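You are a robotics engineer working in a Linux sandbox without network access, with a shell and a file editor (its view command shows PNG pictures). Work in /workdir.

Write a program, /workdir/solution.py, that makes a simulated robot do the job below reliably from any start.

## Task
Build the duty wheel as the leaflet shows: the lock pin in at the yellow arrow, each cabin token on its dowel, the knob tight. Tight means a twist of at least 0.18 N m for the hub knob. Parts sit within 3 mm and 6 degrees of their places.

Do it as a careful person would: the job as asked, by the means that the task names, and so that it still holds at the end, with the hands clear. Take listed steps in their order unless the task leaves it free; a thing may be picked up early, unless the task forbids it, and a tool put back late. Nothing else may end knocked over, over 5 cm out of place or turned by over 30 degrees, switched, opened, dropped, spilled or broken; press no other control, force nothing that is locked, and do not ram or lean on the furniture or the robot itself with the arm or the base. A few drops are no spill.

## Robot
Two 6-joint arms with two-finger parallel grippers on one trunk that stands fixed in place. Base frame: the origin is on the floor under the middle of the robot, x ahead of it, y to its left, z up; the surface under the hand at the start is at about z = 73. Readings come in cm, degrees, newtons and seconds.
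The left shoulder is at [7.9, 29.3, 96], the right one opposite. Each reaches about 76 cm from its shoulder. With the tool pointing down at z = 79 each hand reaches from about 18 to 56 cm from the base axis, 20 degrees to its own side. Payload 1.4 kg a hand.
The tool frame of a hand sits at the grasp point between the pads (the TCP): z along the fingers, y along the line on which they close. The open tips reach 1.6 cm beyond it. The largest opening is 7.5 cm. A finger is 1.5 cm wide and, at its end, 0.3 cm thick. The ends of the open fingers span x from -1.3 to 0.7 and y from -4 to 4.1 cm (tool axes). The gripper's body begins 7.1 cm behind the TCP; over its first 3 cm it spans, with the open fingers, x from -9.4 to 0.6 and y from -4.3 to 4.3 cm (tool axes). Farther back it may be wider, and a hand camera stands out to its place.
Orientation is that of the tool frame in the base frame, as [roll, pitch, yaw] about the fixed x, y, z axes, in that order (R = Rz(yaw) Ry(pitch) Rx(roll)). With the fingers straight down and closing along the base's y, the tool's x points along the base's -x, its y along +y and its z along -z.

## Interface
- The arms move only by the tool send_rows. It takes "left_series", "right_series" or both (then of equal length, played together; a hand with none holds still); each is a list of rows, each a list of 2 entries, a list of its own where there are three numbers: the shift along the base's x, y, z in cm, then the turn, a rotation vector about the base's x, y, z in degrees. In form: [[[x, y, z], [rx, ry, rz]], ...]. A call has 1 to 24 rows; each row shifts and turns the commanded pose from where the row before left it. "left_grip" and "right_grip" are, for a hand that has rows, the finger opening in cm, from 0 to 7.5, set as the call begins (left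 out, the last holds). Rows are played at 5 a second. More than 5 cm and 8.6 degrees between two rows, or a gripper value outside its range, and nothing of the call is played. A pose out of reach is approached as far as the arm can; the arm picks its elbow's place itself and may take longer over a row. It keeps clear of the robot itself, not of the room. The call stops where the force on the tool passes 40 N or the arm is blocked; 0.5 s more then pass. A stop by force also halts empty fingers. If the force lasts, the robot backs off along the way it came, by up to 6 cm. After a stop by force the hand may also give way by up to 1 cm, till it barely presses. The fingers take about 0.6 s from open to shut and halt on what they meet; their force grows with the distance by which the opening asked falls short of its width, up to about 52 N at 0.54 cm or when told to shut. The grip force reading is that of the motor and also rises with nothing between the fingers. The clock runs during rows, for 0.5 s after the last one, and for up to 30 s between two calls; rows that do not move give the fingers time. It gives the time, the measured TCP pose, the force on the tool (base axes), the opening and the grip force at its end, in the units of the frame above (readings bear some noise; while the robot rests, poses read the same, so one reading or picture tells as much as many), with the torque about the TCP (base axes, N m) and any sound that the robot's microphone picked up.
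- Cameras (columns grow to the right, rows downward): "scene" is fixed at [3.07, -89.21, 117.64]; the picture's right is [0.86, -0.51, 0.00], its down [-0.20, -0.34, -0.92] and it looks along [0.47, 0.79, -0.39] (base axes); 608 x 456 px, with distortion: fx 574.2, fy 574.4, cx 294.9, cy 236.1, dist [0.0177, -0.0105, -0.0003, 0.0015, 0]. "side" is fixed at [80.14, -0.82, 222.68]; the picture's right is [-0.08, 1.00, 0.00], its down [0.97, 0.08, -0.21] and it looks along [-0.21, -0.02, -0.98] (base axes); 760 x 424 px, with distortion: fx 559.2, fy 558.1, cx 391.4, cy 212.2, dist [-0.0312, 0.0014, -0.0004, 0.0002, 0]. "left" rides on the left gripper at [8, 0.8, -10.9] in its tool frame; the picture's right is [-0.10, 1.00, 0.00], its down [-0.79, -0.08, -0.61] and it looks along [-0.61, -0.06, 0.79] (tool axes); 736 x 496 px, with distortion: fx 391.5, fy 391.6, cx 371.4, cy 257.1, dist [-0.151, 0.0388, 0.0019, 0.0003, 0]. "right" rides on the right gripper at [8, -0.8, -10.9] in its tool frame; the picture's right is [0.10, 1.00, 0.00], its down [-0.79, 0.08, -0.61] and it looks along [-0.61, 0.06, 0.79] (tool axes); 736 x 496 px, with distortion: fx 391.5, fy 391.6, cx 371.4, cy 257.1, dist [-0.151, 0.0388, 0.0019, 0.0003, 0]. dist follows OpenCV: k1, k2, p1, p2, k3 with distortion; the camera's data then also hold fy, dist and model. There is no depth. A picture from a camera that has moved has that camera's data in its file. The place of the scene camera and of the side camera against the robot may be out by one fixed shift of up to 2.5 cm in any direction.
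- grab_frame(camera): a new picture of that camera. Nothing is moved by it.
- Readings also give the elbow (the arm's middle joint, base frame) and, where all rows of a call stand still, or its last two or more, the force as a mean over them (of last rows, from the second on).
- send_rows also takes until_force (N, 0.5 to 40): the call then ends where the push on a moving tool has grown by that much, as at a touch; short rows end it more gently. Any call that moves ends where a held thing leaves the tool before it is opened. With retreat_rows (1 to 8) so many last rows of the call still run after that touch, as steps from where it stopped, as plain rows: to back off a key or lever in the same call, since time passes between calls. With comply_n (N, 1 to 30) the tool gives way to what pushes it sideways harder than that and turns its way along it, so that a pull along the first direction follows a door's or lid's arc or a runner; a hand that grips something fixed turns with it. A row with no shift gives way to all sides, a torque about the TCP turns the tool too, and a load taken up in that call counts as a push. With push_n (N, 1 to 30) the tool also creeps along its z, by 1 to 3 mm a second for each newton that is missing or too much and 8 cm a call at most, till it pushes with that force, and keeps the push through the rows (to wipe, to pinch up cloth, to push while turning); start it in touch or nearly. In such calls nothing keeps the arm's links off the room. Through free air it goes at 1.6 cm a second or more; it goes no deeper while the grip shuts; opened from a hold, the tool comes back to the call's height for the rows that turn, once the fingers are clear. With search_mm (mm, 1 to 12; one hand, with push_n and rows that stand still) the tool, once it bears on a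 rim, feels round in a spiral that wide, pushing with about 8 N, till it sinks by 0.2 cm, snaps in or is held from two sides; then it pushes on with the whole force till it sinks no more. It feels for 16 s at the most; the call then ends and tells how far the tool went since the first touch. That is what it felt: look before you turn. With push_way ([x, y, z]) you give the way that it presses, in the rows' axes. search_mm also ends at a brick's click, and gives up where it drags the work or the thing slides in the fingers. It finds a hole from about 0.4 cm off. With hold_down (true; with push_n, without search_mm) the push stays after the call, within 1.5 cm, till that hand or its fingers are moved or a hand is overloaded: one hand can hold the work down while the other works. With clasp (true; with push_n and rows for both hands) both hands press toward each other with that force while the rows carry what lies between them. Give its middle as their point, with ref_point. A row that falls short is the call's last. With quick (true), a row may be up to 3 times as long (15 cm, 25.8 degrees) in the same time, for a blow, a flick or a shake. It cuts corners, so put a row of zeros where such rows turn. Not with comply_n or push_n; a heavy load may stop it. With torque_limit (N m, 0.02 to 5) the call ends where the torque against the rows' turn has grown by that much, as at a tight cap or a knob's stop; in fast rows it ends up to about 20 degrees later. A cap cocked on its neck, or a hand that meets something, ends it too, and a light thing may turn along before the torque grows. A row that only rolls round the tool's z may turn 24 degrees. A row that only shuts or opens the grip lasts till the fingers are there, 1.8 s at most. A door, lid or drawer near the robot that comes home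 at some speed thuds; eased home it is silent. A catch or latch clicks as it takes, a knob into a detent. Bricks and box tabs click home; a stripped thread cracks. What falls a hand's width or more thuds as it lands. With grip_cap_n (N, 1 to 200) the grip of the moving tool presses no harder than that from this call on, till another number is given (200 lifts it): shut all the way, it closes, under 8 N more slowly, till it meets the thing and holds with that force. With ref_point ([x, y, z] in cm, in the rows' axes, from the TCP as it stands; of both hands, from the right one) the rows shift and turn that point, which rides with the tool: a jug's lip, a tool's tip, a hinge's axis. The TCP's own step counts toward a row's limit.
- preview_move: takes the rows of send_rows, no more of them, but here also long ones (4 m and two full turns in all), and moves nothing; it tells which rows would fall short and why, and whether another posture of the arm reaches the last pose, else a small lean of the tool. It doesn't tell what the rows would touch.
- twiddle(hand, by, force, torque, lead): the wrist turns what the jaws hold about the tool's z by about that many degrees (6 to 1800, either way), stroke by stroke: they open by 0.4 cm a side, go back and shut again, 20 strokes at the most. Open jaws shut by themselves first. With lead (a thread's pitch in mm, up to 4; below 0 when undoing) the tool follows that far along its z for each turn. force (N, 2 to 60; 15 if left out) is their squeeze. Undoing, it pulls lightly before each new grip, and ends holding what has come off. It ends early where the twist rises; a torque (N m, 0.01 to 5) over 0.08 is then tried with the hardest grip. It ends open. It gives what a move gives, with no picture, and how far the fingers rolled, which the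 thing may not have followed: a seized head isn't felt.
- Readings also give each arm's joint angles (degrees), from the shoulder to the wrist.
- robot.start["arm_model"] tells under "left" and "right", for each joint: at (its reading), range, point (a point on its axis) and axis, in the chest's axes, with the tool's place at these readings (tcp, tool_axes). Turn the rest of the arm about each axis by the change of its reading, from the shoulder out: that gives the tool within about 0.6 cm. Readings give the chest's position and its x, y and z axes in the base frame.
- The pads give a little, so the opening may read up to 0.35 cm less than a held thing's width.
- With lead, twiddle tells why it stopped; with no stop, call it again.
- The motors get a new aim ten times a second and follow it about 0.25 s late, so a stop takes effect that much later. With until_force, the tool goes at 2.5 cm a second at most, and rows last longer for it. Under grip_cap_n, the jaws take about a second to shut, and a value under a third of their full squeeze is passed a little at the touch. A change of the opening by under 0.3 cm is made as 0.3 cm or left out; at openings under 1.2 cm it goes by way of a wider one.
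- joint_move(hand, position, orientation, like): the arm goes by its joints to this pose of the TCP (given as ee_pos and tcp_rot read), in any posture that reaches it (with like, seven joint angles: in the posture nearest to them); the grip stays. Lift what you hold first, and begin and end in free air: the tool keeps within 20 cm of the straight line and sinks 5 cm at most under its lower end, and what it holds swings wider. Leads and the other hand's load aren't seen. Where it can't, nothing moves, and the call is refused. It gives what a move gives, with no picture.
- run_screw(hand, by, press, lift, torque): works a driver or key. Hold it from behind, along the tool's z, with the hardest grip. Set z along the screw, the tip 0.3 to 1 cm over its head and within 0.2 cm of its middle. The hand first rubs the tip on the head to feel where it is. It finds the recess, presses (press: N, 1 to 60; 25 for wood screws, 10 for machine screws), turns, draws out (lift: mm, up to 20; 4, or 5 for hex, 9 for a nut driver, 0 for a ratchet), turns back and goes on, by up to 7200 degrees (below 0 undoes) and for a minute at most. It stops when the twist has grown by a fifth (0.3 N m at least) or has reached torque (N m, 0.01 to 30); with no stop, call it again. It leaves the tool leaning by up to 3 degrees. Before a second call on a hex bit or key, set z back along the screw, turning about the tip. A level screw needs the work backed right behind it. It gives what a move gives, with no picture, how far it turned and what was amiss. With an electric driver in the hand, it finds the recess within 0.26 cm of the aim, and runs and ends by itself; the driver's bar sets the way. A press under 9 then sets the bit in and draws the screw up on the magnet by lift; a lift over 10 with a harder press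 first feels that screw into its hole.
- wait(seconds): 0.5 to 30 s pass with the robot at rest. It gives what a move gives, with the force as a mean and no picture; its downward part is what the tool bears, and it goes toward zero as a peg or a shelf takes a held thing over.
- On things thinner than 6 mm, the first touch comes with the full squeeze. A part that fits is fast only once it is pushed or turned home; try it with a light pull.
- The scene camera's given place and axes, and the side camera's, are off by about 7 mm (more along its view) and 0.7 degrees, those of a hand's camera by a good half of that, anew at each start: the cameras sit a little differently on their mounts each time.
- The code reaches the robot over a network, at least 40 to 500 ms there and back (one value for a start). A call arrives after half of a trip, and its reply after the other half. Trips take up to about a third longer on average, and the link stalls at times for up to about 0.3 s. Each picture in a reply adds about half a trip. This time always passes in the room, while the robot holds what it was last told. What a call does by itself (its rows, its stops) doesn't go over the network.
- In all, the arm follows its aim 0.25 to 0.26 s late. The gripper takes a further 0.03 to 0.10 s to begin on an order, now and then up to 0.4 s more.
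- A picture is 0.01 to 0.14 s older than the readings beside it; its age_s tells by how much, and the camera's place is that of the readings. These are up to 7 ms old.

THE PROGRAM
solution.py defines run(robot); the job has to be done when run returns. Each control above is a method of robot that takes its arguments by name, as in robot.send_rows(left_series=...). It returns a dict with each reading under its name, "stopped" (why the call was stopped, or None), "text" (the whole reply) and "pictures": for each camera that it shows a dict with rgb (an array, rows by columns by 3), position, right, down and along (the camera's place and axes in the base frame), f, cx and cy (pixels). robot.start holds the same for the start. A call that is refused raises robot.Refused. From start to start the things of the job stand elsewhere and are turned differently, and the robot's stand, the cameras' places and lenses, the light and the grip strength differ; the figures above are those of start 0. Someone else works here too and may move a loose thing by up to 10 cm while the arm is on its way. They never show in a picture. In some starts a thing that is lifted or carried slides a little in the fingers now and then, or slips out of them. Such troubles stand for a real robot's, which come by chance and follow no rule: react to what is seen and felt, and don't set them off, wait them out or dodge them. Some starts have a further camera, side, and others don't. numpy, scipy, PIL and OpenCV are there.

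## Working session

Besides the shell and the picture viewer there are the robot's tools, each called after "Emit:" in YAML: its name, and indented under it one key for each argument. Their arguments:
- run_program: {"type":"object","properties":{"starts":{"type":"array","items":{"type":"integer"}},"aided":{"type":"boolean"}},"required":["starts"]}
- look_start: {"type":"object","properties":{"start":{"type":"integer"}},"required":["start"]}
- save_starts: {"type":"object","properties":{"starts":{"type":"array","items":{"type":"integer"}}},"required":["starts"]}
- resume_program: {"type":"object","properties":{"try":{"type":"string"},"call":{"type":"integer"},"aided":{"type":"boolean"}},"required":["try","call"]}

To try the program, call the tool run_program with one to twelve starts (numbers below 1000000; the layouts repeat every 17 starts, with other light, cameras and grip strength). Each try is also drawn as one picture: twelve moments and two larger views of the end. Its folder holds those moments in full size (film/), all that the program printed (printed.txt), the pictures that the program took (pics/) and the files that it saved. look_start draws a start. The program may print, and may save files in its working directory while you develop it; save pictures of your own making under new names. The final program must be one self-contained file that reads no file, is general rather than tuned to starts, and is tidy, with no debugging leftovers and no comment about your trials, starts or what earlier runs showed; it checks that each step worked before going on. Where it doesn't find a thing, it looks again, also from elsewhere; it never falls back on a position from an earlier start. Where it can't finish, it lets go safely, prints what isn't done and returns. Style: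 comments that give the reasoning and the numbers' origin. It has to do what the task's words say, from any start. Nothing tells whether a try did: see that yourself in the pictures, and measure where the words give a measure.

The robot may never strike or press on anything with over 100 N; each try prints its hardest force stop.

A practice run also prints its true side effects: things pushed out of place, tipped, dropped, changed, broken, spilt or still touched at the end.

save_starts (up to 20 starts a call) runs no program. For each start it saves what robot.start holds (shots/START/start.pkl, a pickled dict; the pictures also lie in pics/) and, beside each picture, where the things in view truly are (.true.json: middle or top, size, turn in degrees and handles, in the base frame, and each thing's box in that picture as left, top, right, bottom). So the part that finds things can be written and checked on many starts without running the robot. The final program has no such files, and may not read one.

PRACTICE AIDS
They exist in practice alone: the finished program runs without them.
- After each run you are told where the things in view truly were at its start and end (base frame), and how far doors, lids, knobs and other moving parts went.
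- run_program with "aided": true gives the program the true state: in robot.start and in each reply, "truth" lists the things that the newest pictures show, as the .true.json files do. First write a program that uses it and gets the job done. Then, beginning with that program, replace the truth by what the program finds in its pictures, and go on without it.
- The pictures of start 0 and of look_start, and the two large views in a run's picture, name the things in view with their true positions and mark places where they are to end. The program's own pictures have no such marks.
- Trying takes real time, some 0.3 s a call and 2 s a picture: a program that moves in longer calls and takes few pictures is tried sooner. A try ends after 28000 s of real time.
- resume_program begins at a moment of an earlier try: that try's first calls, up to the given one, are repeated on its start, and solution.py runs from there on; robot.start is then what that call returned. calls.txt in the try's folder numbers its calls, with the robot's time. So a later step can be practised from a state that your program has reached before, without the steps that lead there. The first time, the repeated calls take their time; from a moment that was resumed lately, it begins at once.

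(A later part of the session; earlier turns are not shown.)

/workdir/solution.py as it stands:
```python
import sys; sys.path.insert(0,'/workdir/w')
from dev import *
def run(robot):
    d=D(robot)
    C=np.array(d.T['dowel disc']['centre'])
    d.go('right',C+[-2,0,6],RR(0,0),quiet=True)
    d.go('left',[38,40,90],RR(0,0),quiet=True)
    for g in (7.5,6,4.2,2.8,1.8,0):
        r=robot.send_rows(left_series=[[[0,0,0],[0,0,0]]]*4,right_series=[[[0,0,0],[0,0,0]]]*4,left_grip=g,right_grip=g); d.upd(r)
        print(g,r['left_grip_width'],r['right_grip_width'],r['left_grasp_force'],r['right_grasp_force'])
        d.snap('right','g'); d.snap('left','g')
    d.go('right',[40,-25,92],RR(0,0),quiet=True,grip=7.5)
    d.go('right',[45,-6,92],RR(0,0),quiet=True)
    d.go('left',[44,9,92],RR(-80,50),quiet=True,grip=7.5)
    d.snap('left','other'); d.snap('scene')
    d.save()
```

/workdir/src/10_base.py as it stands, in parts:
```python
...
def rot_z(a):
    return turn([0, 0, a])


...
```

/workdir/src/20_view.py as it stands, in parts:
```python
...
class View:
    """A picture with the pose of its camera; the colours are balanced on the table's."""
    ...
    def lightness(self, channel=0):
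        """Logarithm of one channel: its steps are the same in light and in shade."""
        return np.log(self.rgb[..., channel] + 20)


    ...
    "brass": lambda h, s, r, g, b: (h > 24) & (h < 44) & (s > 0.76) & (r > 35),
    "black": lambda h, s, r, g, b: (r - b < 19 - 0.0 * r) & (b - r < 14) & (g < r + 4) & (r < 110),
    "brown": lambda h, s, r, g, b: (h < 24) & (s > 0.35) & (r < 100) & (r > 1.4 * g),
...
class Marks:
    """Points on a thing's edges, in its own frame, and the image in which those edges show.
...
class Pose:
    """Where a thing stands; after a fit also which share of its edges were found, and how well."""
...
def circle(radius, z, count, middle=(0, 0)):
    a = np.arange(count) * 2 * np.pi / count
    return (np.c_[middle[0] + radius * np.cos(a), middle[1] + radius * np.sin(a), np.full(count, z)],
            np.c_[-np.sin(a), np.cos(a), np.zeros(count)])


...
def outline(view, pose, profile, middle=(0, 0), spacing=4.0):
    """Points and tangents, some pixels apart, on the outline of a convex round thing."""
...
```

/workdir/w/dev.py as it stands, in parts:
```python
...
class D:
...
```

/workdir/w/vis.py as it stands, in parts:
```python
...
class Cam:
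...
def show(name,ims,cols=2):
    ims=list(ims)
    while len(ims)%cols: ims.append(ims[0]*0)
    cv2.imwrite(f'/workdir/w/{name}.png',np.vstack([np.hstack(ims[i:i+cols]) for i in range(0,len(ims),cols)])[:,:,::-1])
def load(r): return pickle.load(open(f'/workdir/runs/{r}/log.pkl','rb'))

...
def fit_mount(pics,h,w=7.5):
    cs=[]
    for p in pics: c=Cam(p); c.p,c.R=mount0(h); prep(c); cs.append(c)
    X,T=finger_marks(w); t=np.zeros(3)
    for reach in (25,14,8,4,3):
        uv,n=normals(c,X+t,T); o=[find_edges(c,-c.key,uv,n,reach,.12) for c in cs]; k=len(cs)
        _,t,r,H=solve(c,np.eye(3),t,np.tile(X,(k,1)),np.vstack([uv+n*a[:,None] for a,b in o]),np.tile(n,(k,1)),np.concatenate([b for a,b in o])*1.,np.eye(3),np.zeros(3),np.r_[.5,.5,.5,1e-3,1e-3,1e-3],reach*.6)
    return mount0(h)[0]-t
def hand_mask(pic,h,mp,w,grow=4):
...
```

View /workdir/start0/pics/000_scene.png

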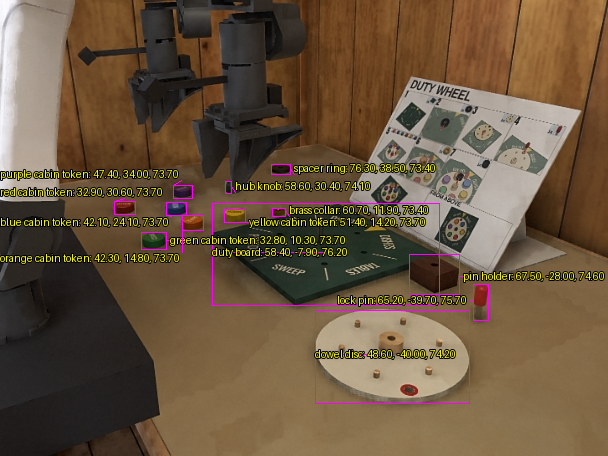

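View /workdir/start0/pics/000_side.png

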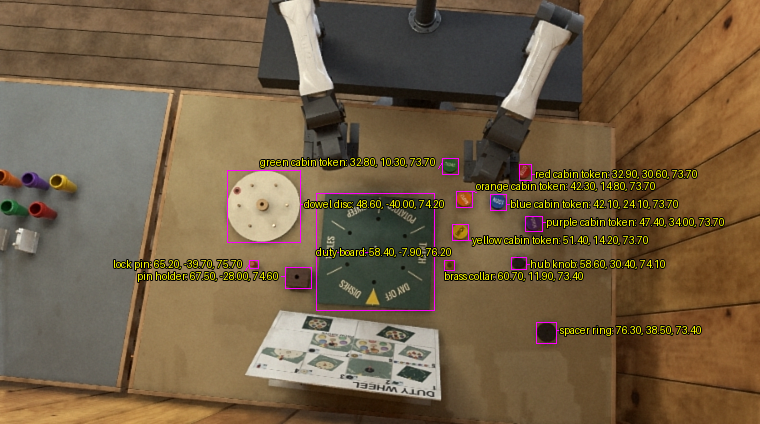

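```bash
cd /workdir; cat w/t5.py; cat w/last.sh; ls shots/0 shots/0/pics; cat shots/0/pics/000_scene.true.json | head -60
```

```text
from vis import *
from scipy.optimize import least_squares
D=[d for d in pickle.load(open('cal.pkl','rb')) if d['good']>.75]
def torques(h,q):
    a=np.radians(q[1]); b=np.radians(q[1]+q[2]-90); c=b+np.radians(q[3]-90)
    return np.array([np.sin(a),np.cos(b),-np.sin(c)])
for run in('007_start0','007_start3'):
  for h in('right','left'):
    S=[d for d in D if d['run']==run and d['h']==h]; B=S[0]['B']
    for mode in('off','off+sag','off+play','all'):
        def res(x,raw=False):
            out=[]; RB=Rz(B['yaw']+x[2]); tB=np.r_[np.array(B['centre'][:2])+x[:2],74.2]
            for d in S:
                q=d['q']+x[3:9]; u=torques(h,d['q'])
                if mode in('off+sag','all'): q=q+np.array([0,x[12]*u[0]+x[13]*u[1],x[14]*u[1],x[15]*u[2],0,0])
                if mode in('off+play','all'): q=q+x[16:22]*np.sign(d['qc']-d['q'])
                p,R=fk(h,q); Rc=R@Rot.from_rotvec(x[9:12],degrees=True).as_matrix()@mount0(h)[1]; pc=p+R@d['mp']
                Rm=RB@d['R']; pm=RB@d['p']+tB
                tip=Rc.T@(p-pc)
                out.append(np.r_[pm+Rm@tip-p,Rot.from_matrix(Rm@Rc.T).as_rotvec(degrees=True)])
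            out=np.array(out)
            if raw: return out
            return np.r_[(out/[.1,.1,.1,.2,.2,.2]).ravel(),x[:2]/.03,x[2]/.3,x[3:9]/3,x[9:12]/.5,x[12:]/2]
        r=least_squares(res,np.zeros(22),loss='soft_l1'); o=res(r.x,True)
        print(run[-2:],h,mode,len(S),'rms',o.std(0),'\n    off',r.x[3:9],'rot',r.x[9:12],'sag',r.x[12:16],'play',r.x[16:22])
ls -d /workdir/runs/* | tail -${1:-1}
shots/0:
pics
start.pkl

shots/0/pics:
000_left.json
000_left.png
000_left.true.json
000_right.json
000_right.png
000_right.true.json
000_scene.json
000_scene.png
000_scene.true.json
000_side.json
000_side.png
000_side.true.json
{"time_s": 0.0, "things": [{"name": "duty board", "centre": [58.4, -7.9, 76.2], "size": [30.0, 30.0, 6.4], "yaw": -89.0, "tilt": 0, "foot_top_z": [73.0, 79.5], "box": [212, 203, 439, 305]}, {"name": "spacer ring", "centre": [76.3, 38.5, 73.4], "size": [5.0, 5.0, 0.9], "yaw": 67.0, "tilt": 0, "foot_top_z": [73.0, 73.9], "box": [271, 164, 290, 174]}, {"name": "brass collar", "centre": [60.7, 11.9, 73.4], "size": [2.8, 2.8, 0.8], "yaw": -41.0, "tilt": 0, "foot_top_z": [73.0, 73.8], "box": [272, 208, 285, 216]}, {"name": "dowel disc", "centre": [48.6, -40.0, 74.2], "size": [20.0, 20.0, 2.4], "yaw": 155.0, "tilt": 0, "foot_top_z": [73.0, 75.4], "box": [315, 310, 469, 403]}, {"name": "lock pin", "centre": [65.2, -39.7, 75.7], "size": [1.8, 1.8, 5.5], "yaw": -122.0, "tilt": 0, "foot_top_z": [73.0, 78.5], "box": [473, 284, 488, 320]}, {"name": "blue cabin token", "centre": [42.1, 24.1, 73.7], "size": [4.2, 4.2, 1.5], "yaw": -107.0, "tilt": 0, "foot_top_z": [73.0, 74.5], "box": [166, 202, 186, 215]}, {"name": "yellow cabin token", "centre": [51.4, 14.2, 73.7], "size": [4.2, 4.2, 1.5], "yaw": 142.0, "tilt": 0, "foot_top_z": [73.0, 74.5], "box": [224, 209, 245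, 222]}, {"name": "red cabin token", "centre": [32.9, 30.6, 73.7], "size": [4.2, 4.2, 1.5], "yaw": -29.0, "tilt": 0, "foot_top_z": [73.0, 74.5], "box": [114, 201, 135, 214]}, {"name": "green cabin token", "centre": [32.8, 10.3, 73.7], "size": [4.2, 4.2, 1.5], "yaw": 84.0, "tilt": 0, "foot_top_z": [73.0, 74.5], "box": [141, 232, 166, 249]}, {"name": "purple cabin token", "centre": [47.4, 34.0, 73.7], "size": [4.2, 4.2, 1.5], "yaw": 19.0, "tilt": 0, "foot_top_z": [73.0, 74.5], "box": [173, 185, 192, 198]}, {"name": "orange cabin token", "centre": [42.3, 14.8, 73.7], "size": [4.2, 4.2, 1.5], "yaw": -143.0, "tilt": 0, "foot_top_z": [73.0, 74.5], "box": [182, 215, 203, 230]}, {"name": "hub knob", "centre": [58.6, 30.4, 74.1], "size": [3.4, 3.4, 2.2], "yaw": -72.0, "tilt": 0, "foot_top_z": [73.0, 75.2], "box": [225, 181, 231, 193]}, {"name": "pin holder", "centre": [67.5, -28.0, 74.6], "size": [6.0, 5.0, 3.2], "yaw": -90.0, "tilt": 0, "foot_top_z": [73.0, 76.2], "box": [409, 254, 459, 294]}]}
```

```bash
cd /workdir; cat > w/build.sh <<'E'
#!/bin/bash
# usage: build.sh [extra dev file]  -> solution.py ; always writes w/sol.py
cd /workdir
cat src/[0-9]*.py > w/sol.py
if [ -n "$1" ]; then cat w/sol.py "$@" > solution.py; else cp w/sol.py solution.py; fi
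E
chmod +x w/build.sh; sed -i 's/19 - 0.0 \* r/19/' src/20_view.py; cat src/[0-9]*.py > w/sol.py
cat > w/t8.py <<'E'
from vis import *
L=load('007_start0'); D=[l for l in L if l['tag']=='disc' or 'disc' in str(l['tag'])]
print(len(D),[ (l['cam']) for l in D], D[0]['truth']['dowel disc'])
show('a',[l['pic']['rgb'] for l in D[:6]],2)
E
cd w; python t8.py
```

```text
10 ['right', 'right', 'right', 'right', 'right', 'right', 'right', 'right', 'right', 'right'] {'name': 'dowel disc', 'centre': [48.6, -40.0, 74.2], 'size': [20.0, 20.0, 2.4], 'yaw': 155.0, 'tilt': 0, 'foot_top_z': [73.0, 75.4]}
```

View /workdir/w/a.png

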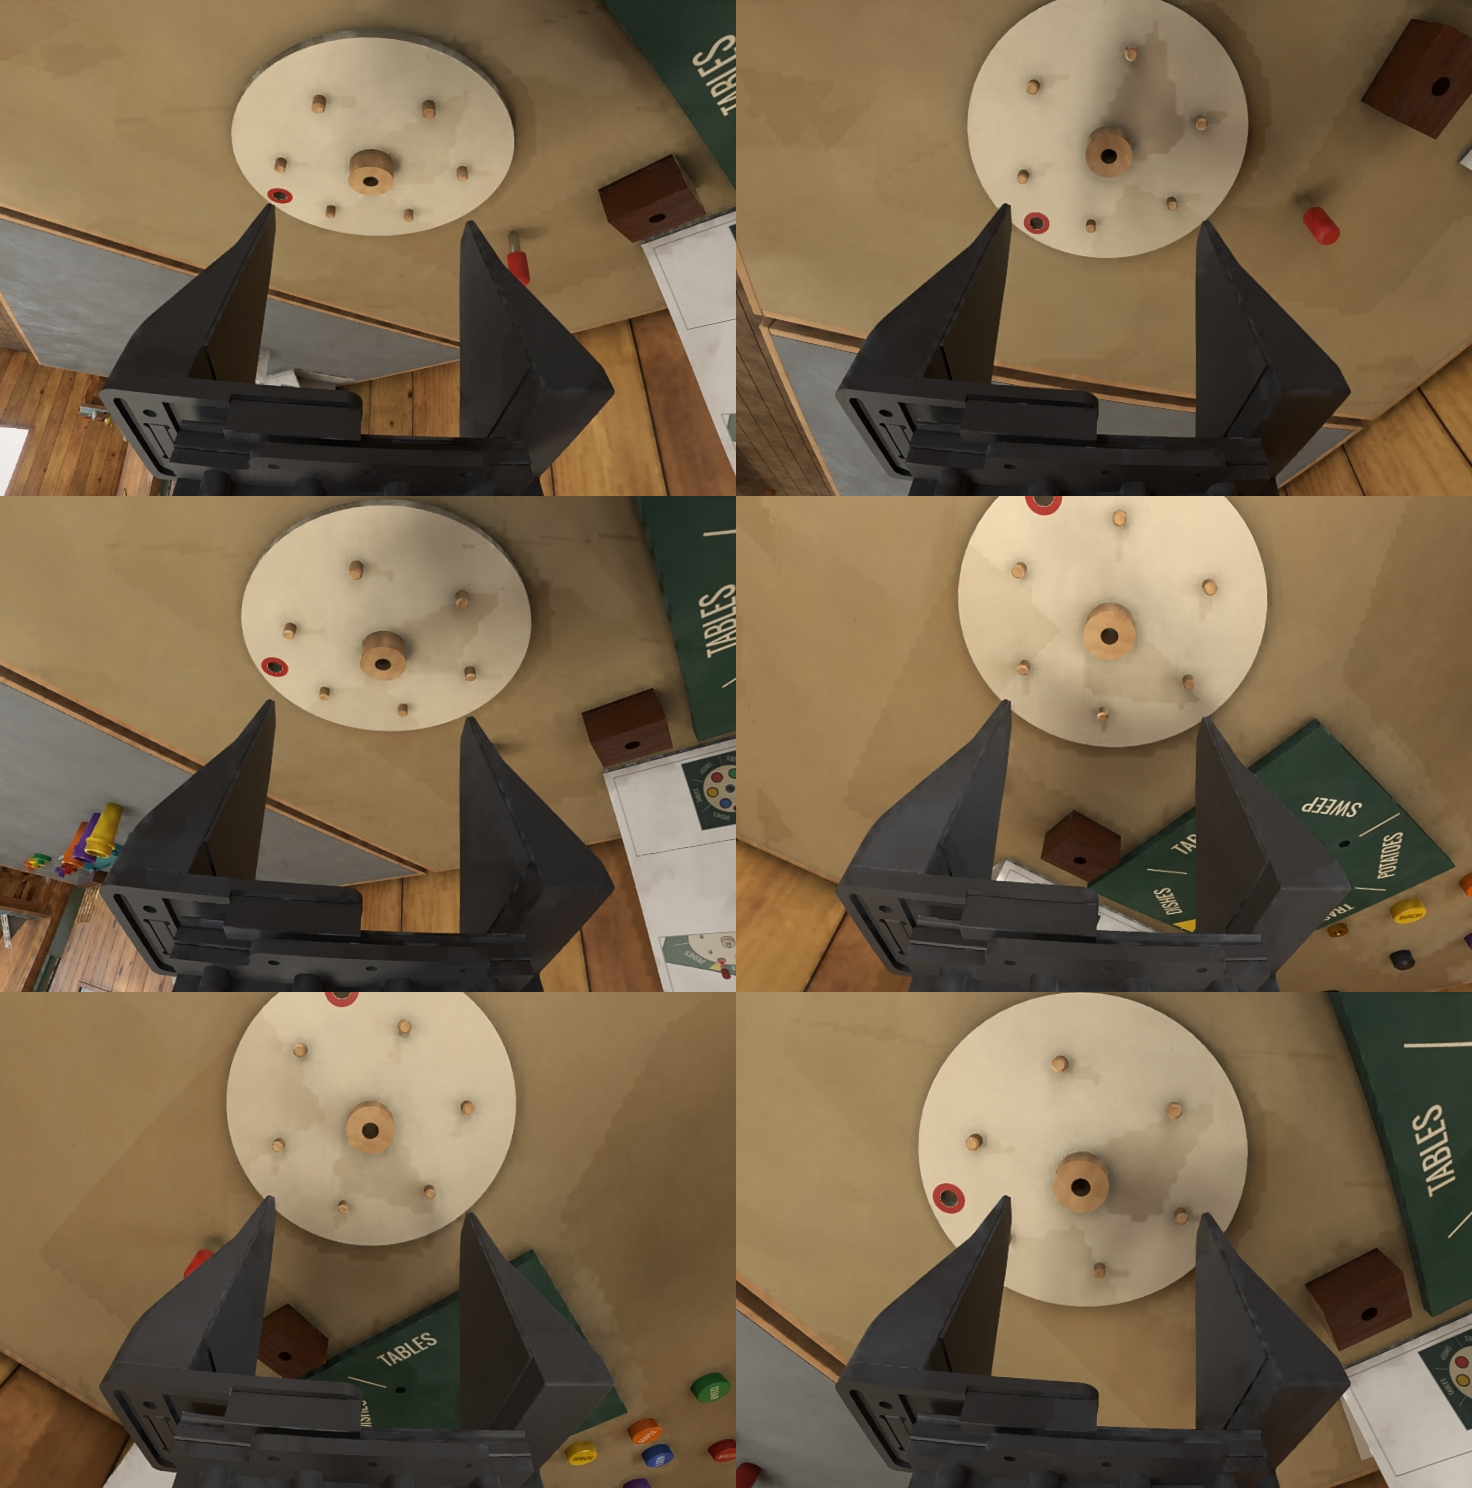

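```bash
cd /workdir; cat > w/t8.py <<'E'
from vis import load,show,hand_mask,fit_mount,Cam,mount0
from sol import *
np.set_printoptions(precision=3,suppress=True,linewidth=170)
P=dict(t=.8,hub=1.6,hubz=2.4,dr=6.65,dw=.4,dh=.8,dt=.33,ring=1.05,rr=8.6,hole=.54)
def marks(view,pose,P):
    key=view.lightness(2); t=P['t']
    out=[Marks(*circle(10,t,120),key,.12),Marks(*circle(P['ring'],t,24,(0,P['rr'])),-key,.2)]
    out.append(Marks(*outline(view,pose,[(P['hub'],t),(P['hub'],P['hubz'])]),-key,.1))
    X,T=circle(P['hole'],P['hubz'],16); out.append(Marks(X,T,-view.lightness(0),.2))
    for k in range(6):
        out.append(Marks(*outline(view,pose,[(P['dw'],t),(P['dw'],t+P['dh']-.07),(P['dt'],t+P['dh'])],(rot_z(30+60*k)@[0,P['dr'],0])[:2]),-key,.1))
    return out
V=[]
for run in('007_start0','007_start3'):
    L=load(run); mp=fit_mount([l['pic'] for l in L if l['cam']=='right'][:10],'right')
    for l in L:
        if 'disc' not in str(l['tag']): continue
        c=Cam(l['pic']); v=View(l['pic'],c.p,c.R,1.,hand_mask(l['pic'],'right',mp,7.5)); T=l['truth']['dowel disc']
        # coarse: hub + ring by plan matching
        best=None
        for dx in np.arange(-4,4.1,2):
          for dy in np.arange(-4,4.1,2):
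            g=Pose([T['centre'][0]+dx,T['centre'][1]+dy,73],rot_z(T['yaw']))
            p=fit(v,g,lambda p:marks(v,p,P)[:1],[3,3,2,3,3,.1],(30,15,8,4))
            if best is None or p.count>best.count: best=p
        p=fit(v,best,lambda p:marks(v,p,P),[3,3,2,3,3,5],(14,10,7,4,2.5,2))
        print(run,p.place,p.yaw,p.lean,p.share,p.count,np.std(p.miss[(p.rows[:,7]>0)&(abs(p.miss)<1.5)]))
        if p.share>.7: V.append((v,p))
def cost(P):
    s=0
    for v,p in V:
        q=fit(v,p,lambda p:marks(v,p,P),[3,3,2,3,3,5],(2.5,)); w=q.rows[:,7]>0
        s+=np.log1p((q.miss[w]/.7)**2).mean()
    return s/len(V)
for it in range(2):
  for k in P:
    c=[cost({**P,k:P[k]+d}) for d in(-.03,0,.03)]
    a=(c[0]+c[2]-2*c[1]); P[k]+=float(np.clip(-.03*(c[2]-c[0])/2/max(a,1e-6),-.08,.08))
  print({k:round(v,3) for k,v in P.items()},cost(P))
ims=[]
for v,p in V[:12:3]:
    q=fit(v,p,lambda p:marks(v,p,P),[3,3,2,3,3,5],(2.5,2)); im=cv2.resize(np.uint8(v.rgb),None,fx=2,fy=2)
    for r,m in zip(q.rows,q.miss): cv2.circle(im,tuple(np.int32(r[3:5]*2+.5).tolist()),1,(0,255,0) if r[7] and abs(m)<.8 else (255,0,0) if r[7] else (0,0,255),-1)
    ims.append(im[:600,400:1100])
show('a',ims,2)
E
cd w; time python t8.py
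```

```text
007_start0 [ 48.743 -40.961  72.411] 151.7183524366041 1.4602754079052827 0.9965156794425087 286 0.3451653335883804
007_start0 [ 48.555 -40.632  72.506] 151.41222690037148 1.200171550198064 0.9120879120879121 249 0.3678184775332756
007_start0 [ 49.047 -40.64   72.607] 152.12151180908685 1.2824472160422533 0.9897959183673469 291 0.36479698896393997
007_start0 [ 48.656 -40.076  72.408] 151.5462491182809 0.9629790448598649 0.8893280632411067 225 0.41229377589635546
007_start0 [ 48.399 -39.989  72.398] 151.77631395742677 0.5846223307405675 0.9011857707509882 228 0.3369678835168111
007_start0 [ 48.449 -40.509  72.486] 151.19654614534875 1.1489363346149943 0.8935361216730038 235 0.34267334989616327
007_start0 [ 49.191 -40.214  72.971] 152.35020008985072 1.6981568874680368 0.9383561643835616 274 0.3977900414497417
007_start0 [ 48.406 -40.421  72.441] 151.58191358810294 1.0592404526717658 0.9166666666666666 242 0.36236530580774595
007_start0 [ 48.939 -40.208  72.558] 151.92406652282924 0.4850833072296068 0.8560885608856088 232 0.438772237699248
007_start0 [ 48.909 -40.498  72.542] 151.88385325953868 0.9679589250022594 0.9553903345724907 257 0.3491907452273307
007_start3 [ 39.53  -30.58   72.907] -13.850571757523921 3.836363634179986 0.9156626506024096 228 0.35538994589334544
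007_start3 [ 40.021 -31.244  72.107] -13.888178512198346 4.695944622112893 0.9686411149825784 278 0.3756616244907101
007_start3 [ 40.515 -31.63   72.667] -13.865776252679737 4.124023946442136 0.9193548387096774 228 0.3367227984453332
007_start3 [ 40.424 -31.403  72.184] -14.292643810903574 4.176745981641458 0.958041958041958 274 0.360643422806337
007_start3 [ 41.316 -31.195  72.974] -13.372201812863684 4.255977022838884 0.951310861423221 254 0.3363830994712071
007_start3 [ 41.15  -31.144  72.232] -14.289428985339775 3.2428644369889534 0.9469964664310954 268 0.43125650709336827
007_start3 [ 40.475 -31.124  72.28 ] -13.820914317858893 4.043051152827066 0.9350180505415162 259 0.4199352599061152
007_start3 [ 40.193 -31.188  72.345] -13.81360713937525 4.2867154257018205 0.9721254355400697 279 0.36844994598452924
007_start3 [ 41.663 -30.538  72.571] -14.156711269590005 2.14821667831113 0.9071428571428571 254 0.3852240322192966
007_start3 [ 40.056 -31.128  72.328] -13.779118099233783 4.14350019705584 0.9652777777777778 278 0.3781470880875976
{'t': 0.814, 'hub': 1.611, 'hubz': 2.388, 'dr': 6.57, 'dw': 0.412, 'dh': 0.868, 'dt': 0.315, 'ring': 1.043, 'rr': 8.598, 'hole': 0.537} 0.14756592938779473
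{'t': 0.8, 'hub': 1.606, 'hubz': 2.393, 'dr': 6.604, 'dw': 0.405, 'dh': 0.855, 'dt': 0.305, 'ring': 1.042, 'rr': 8.602, 'hole': 0.537} 0.1030897939389402
real	0m20.604s
user	0m20.293s
sys	0m0.475s
```

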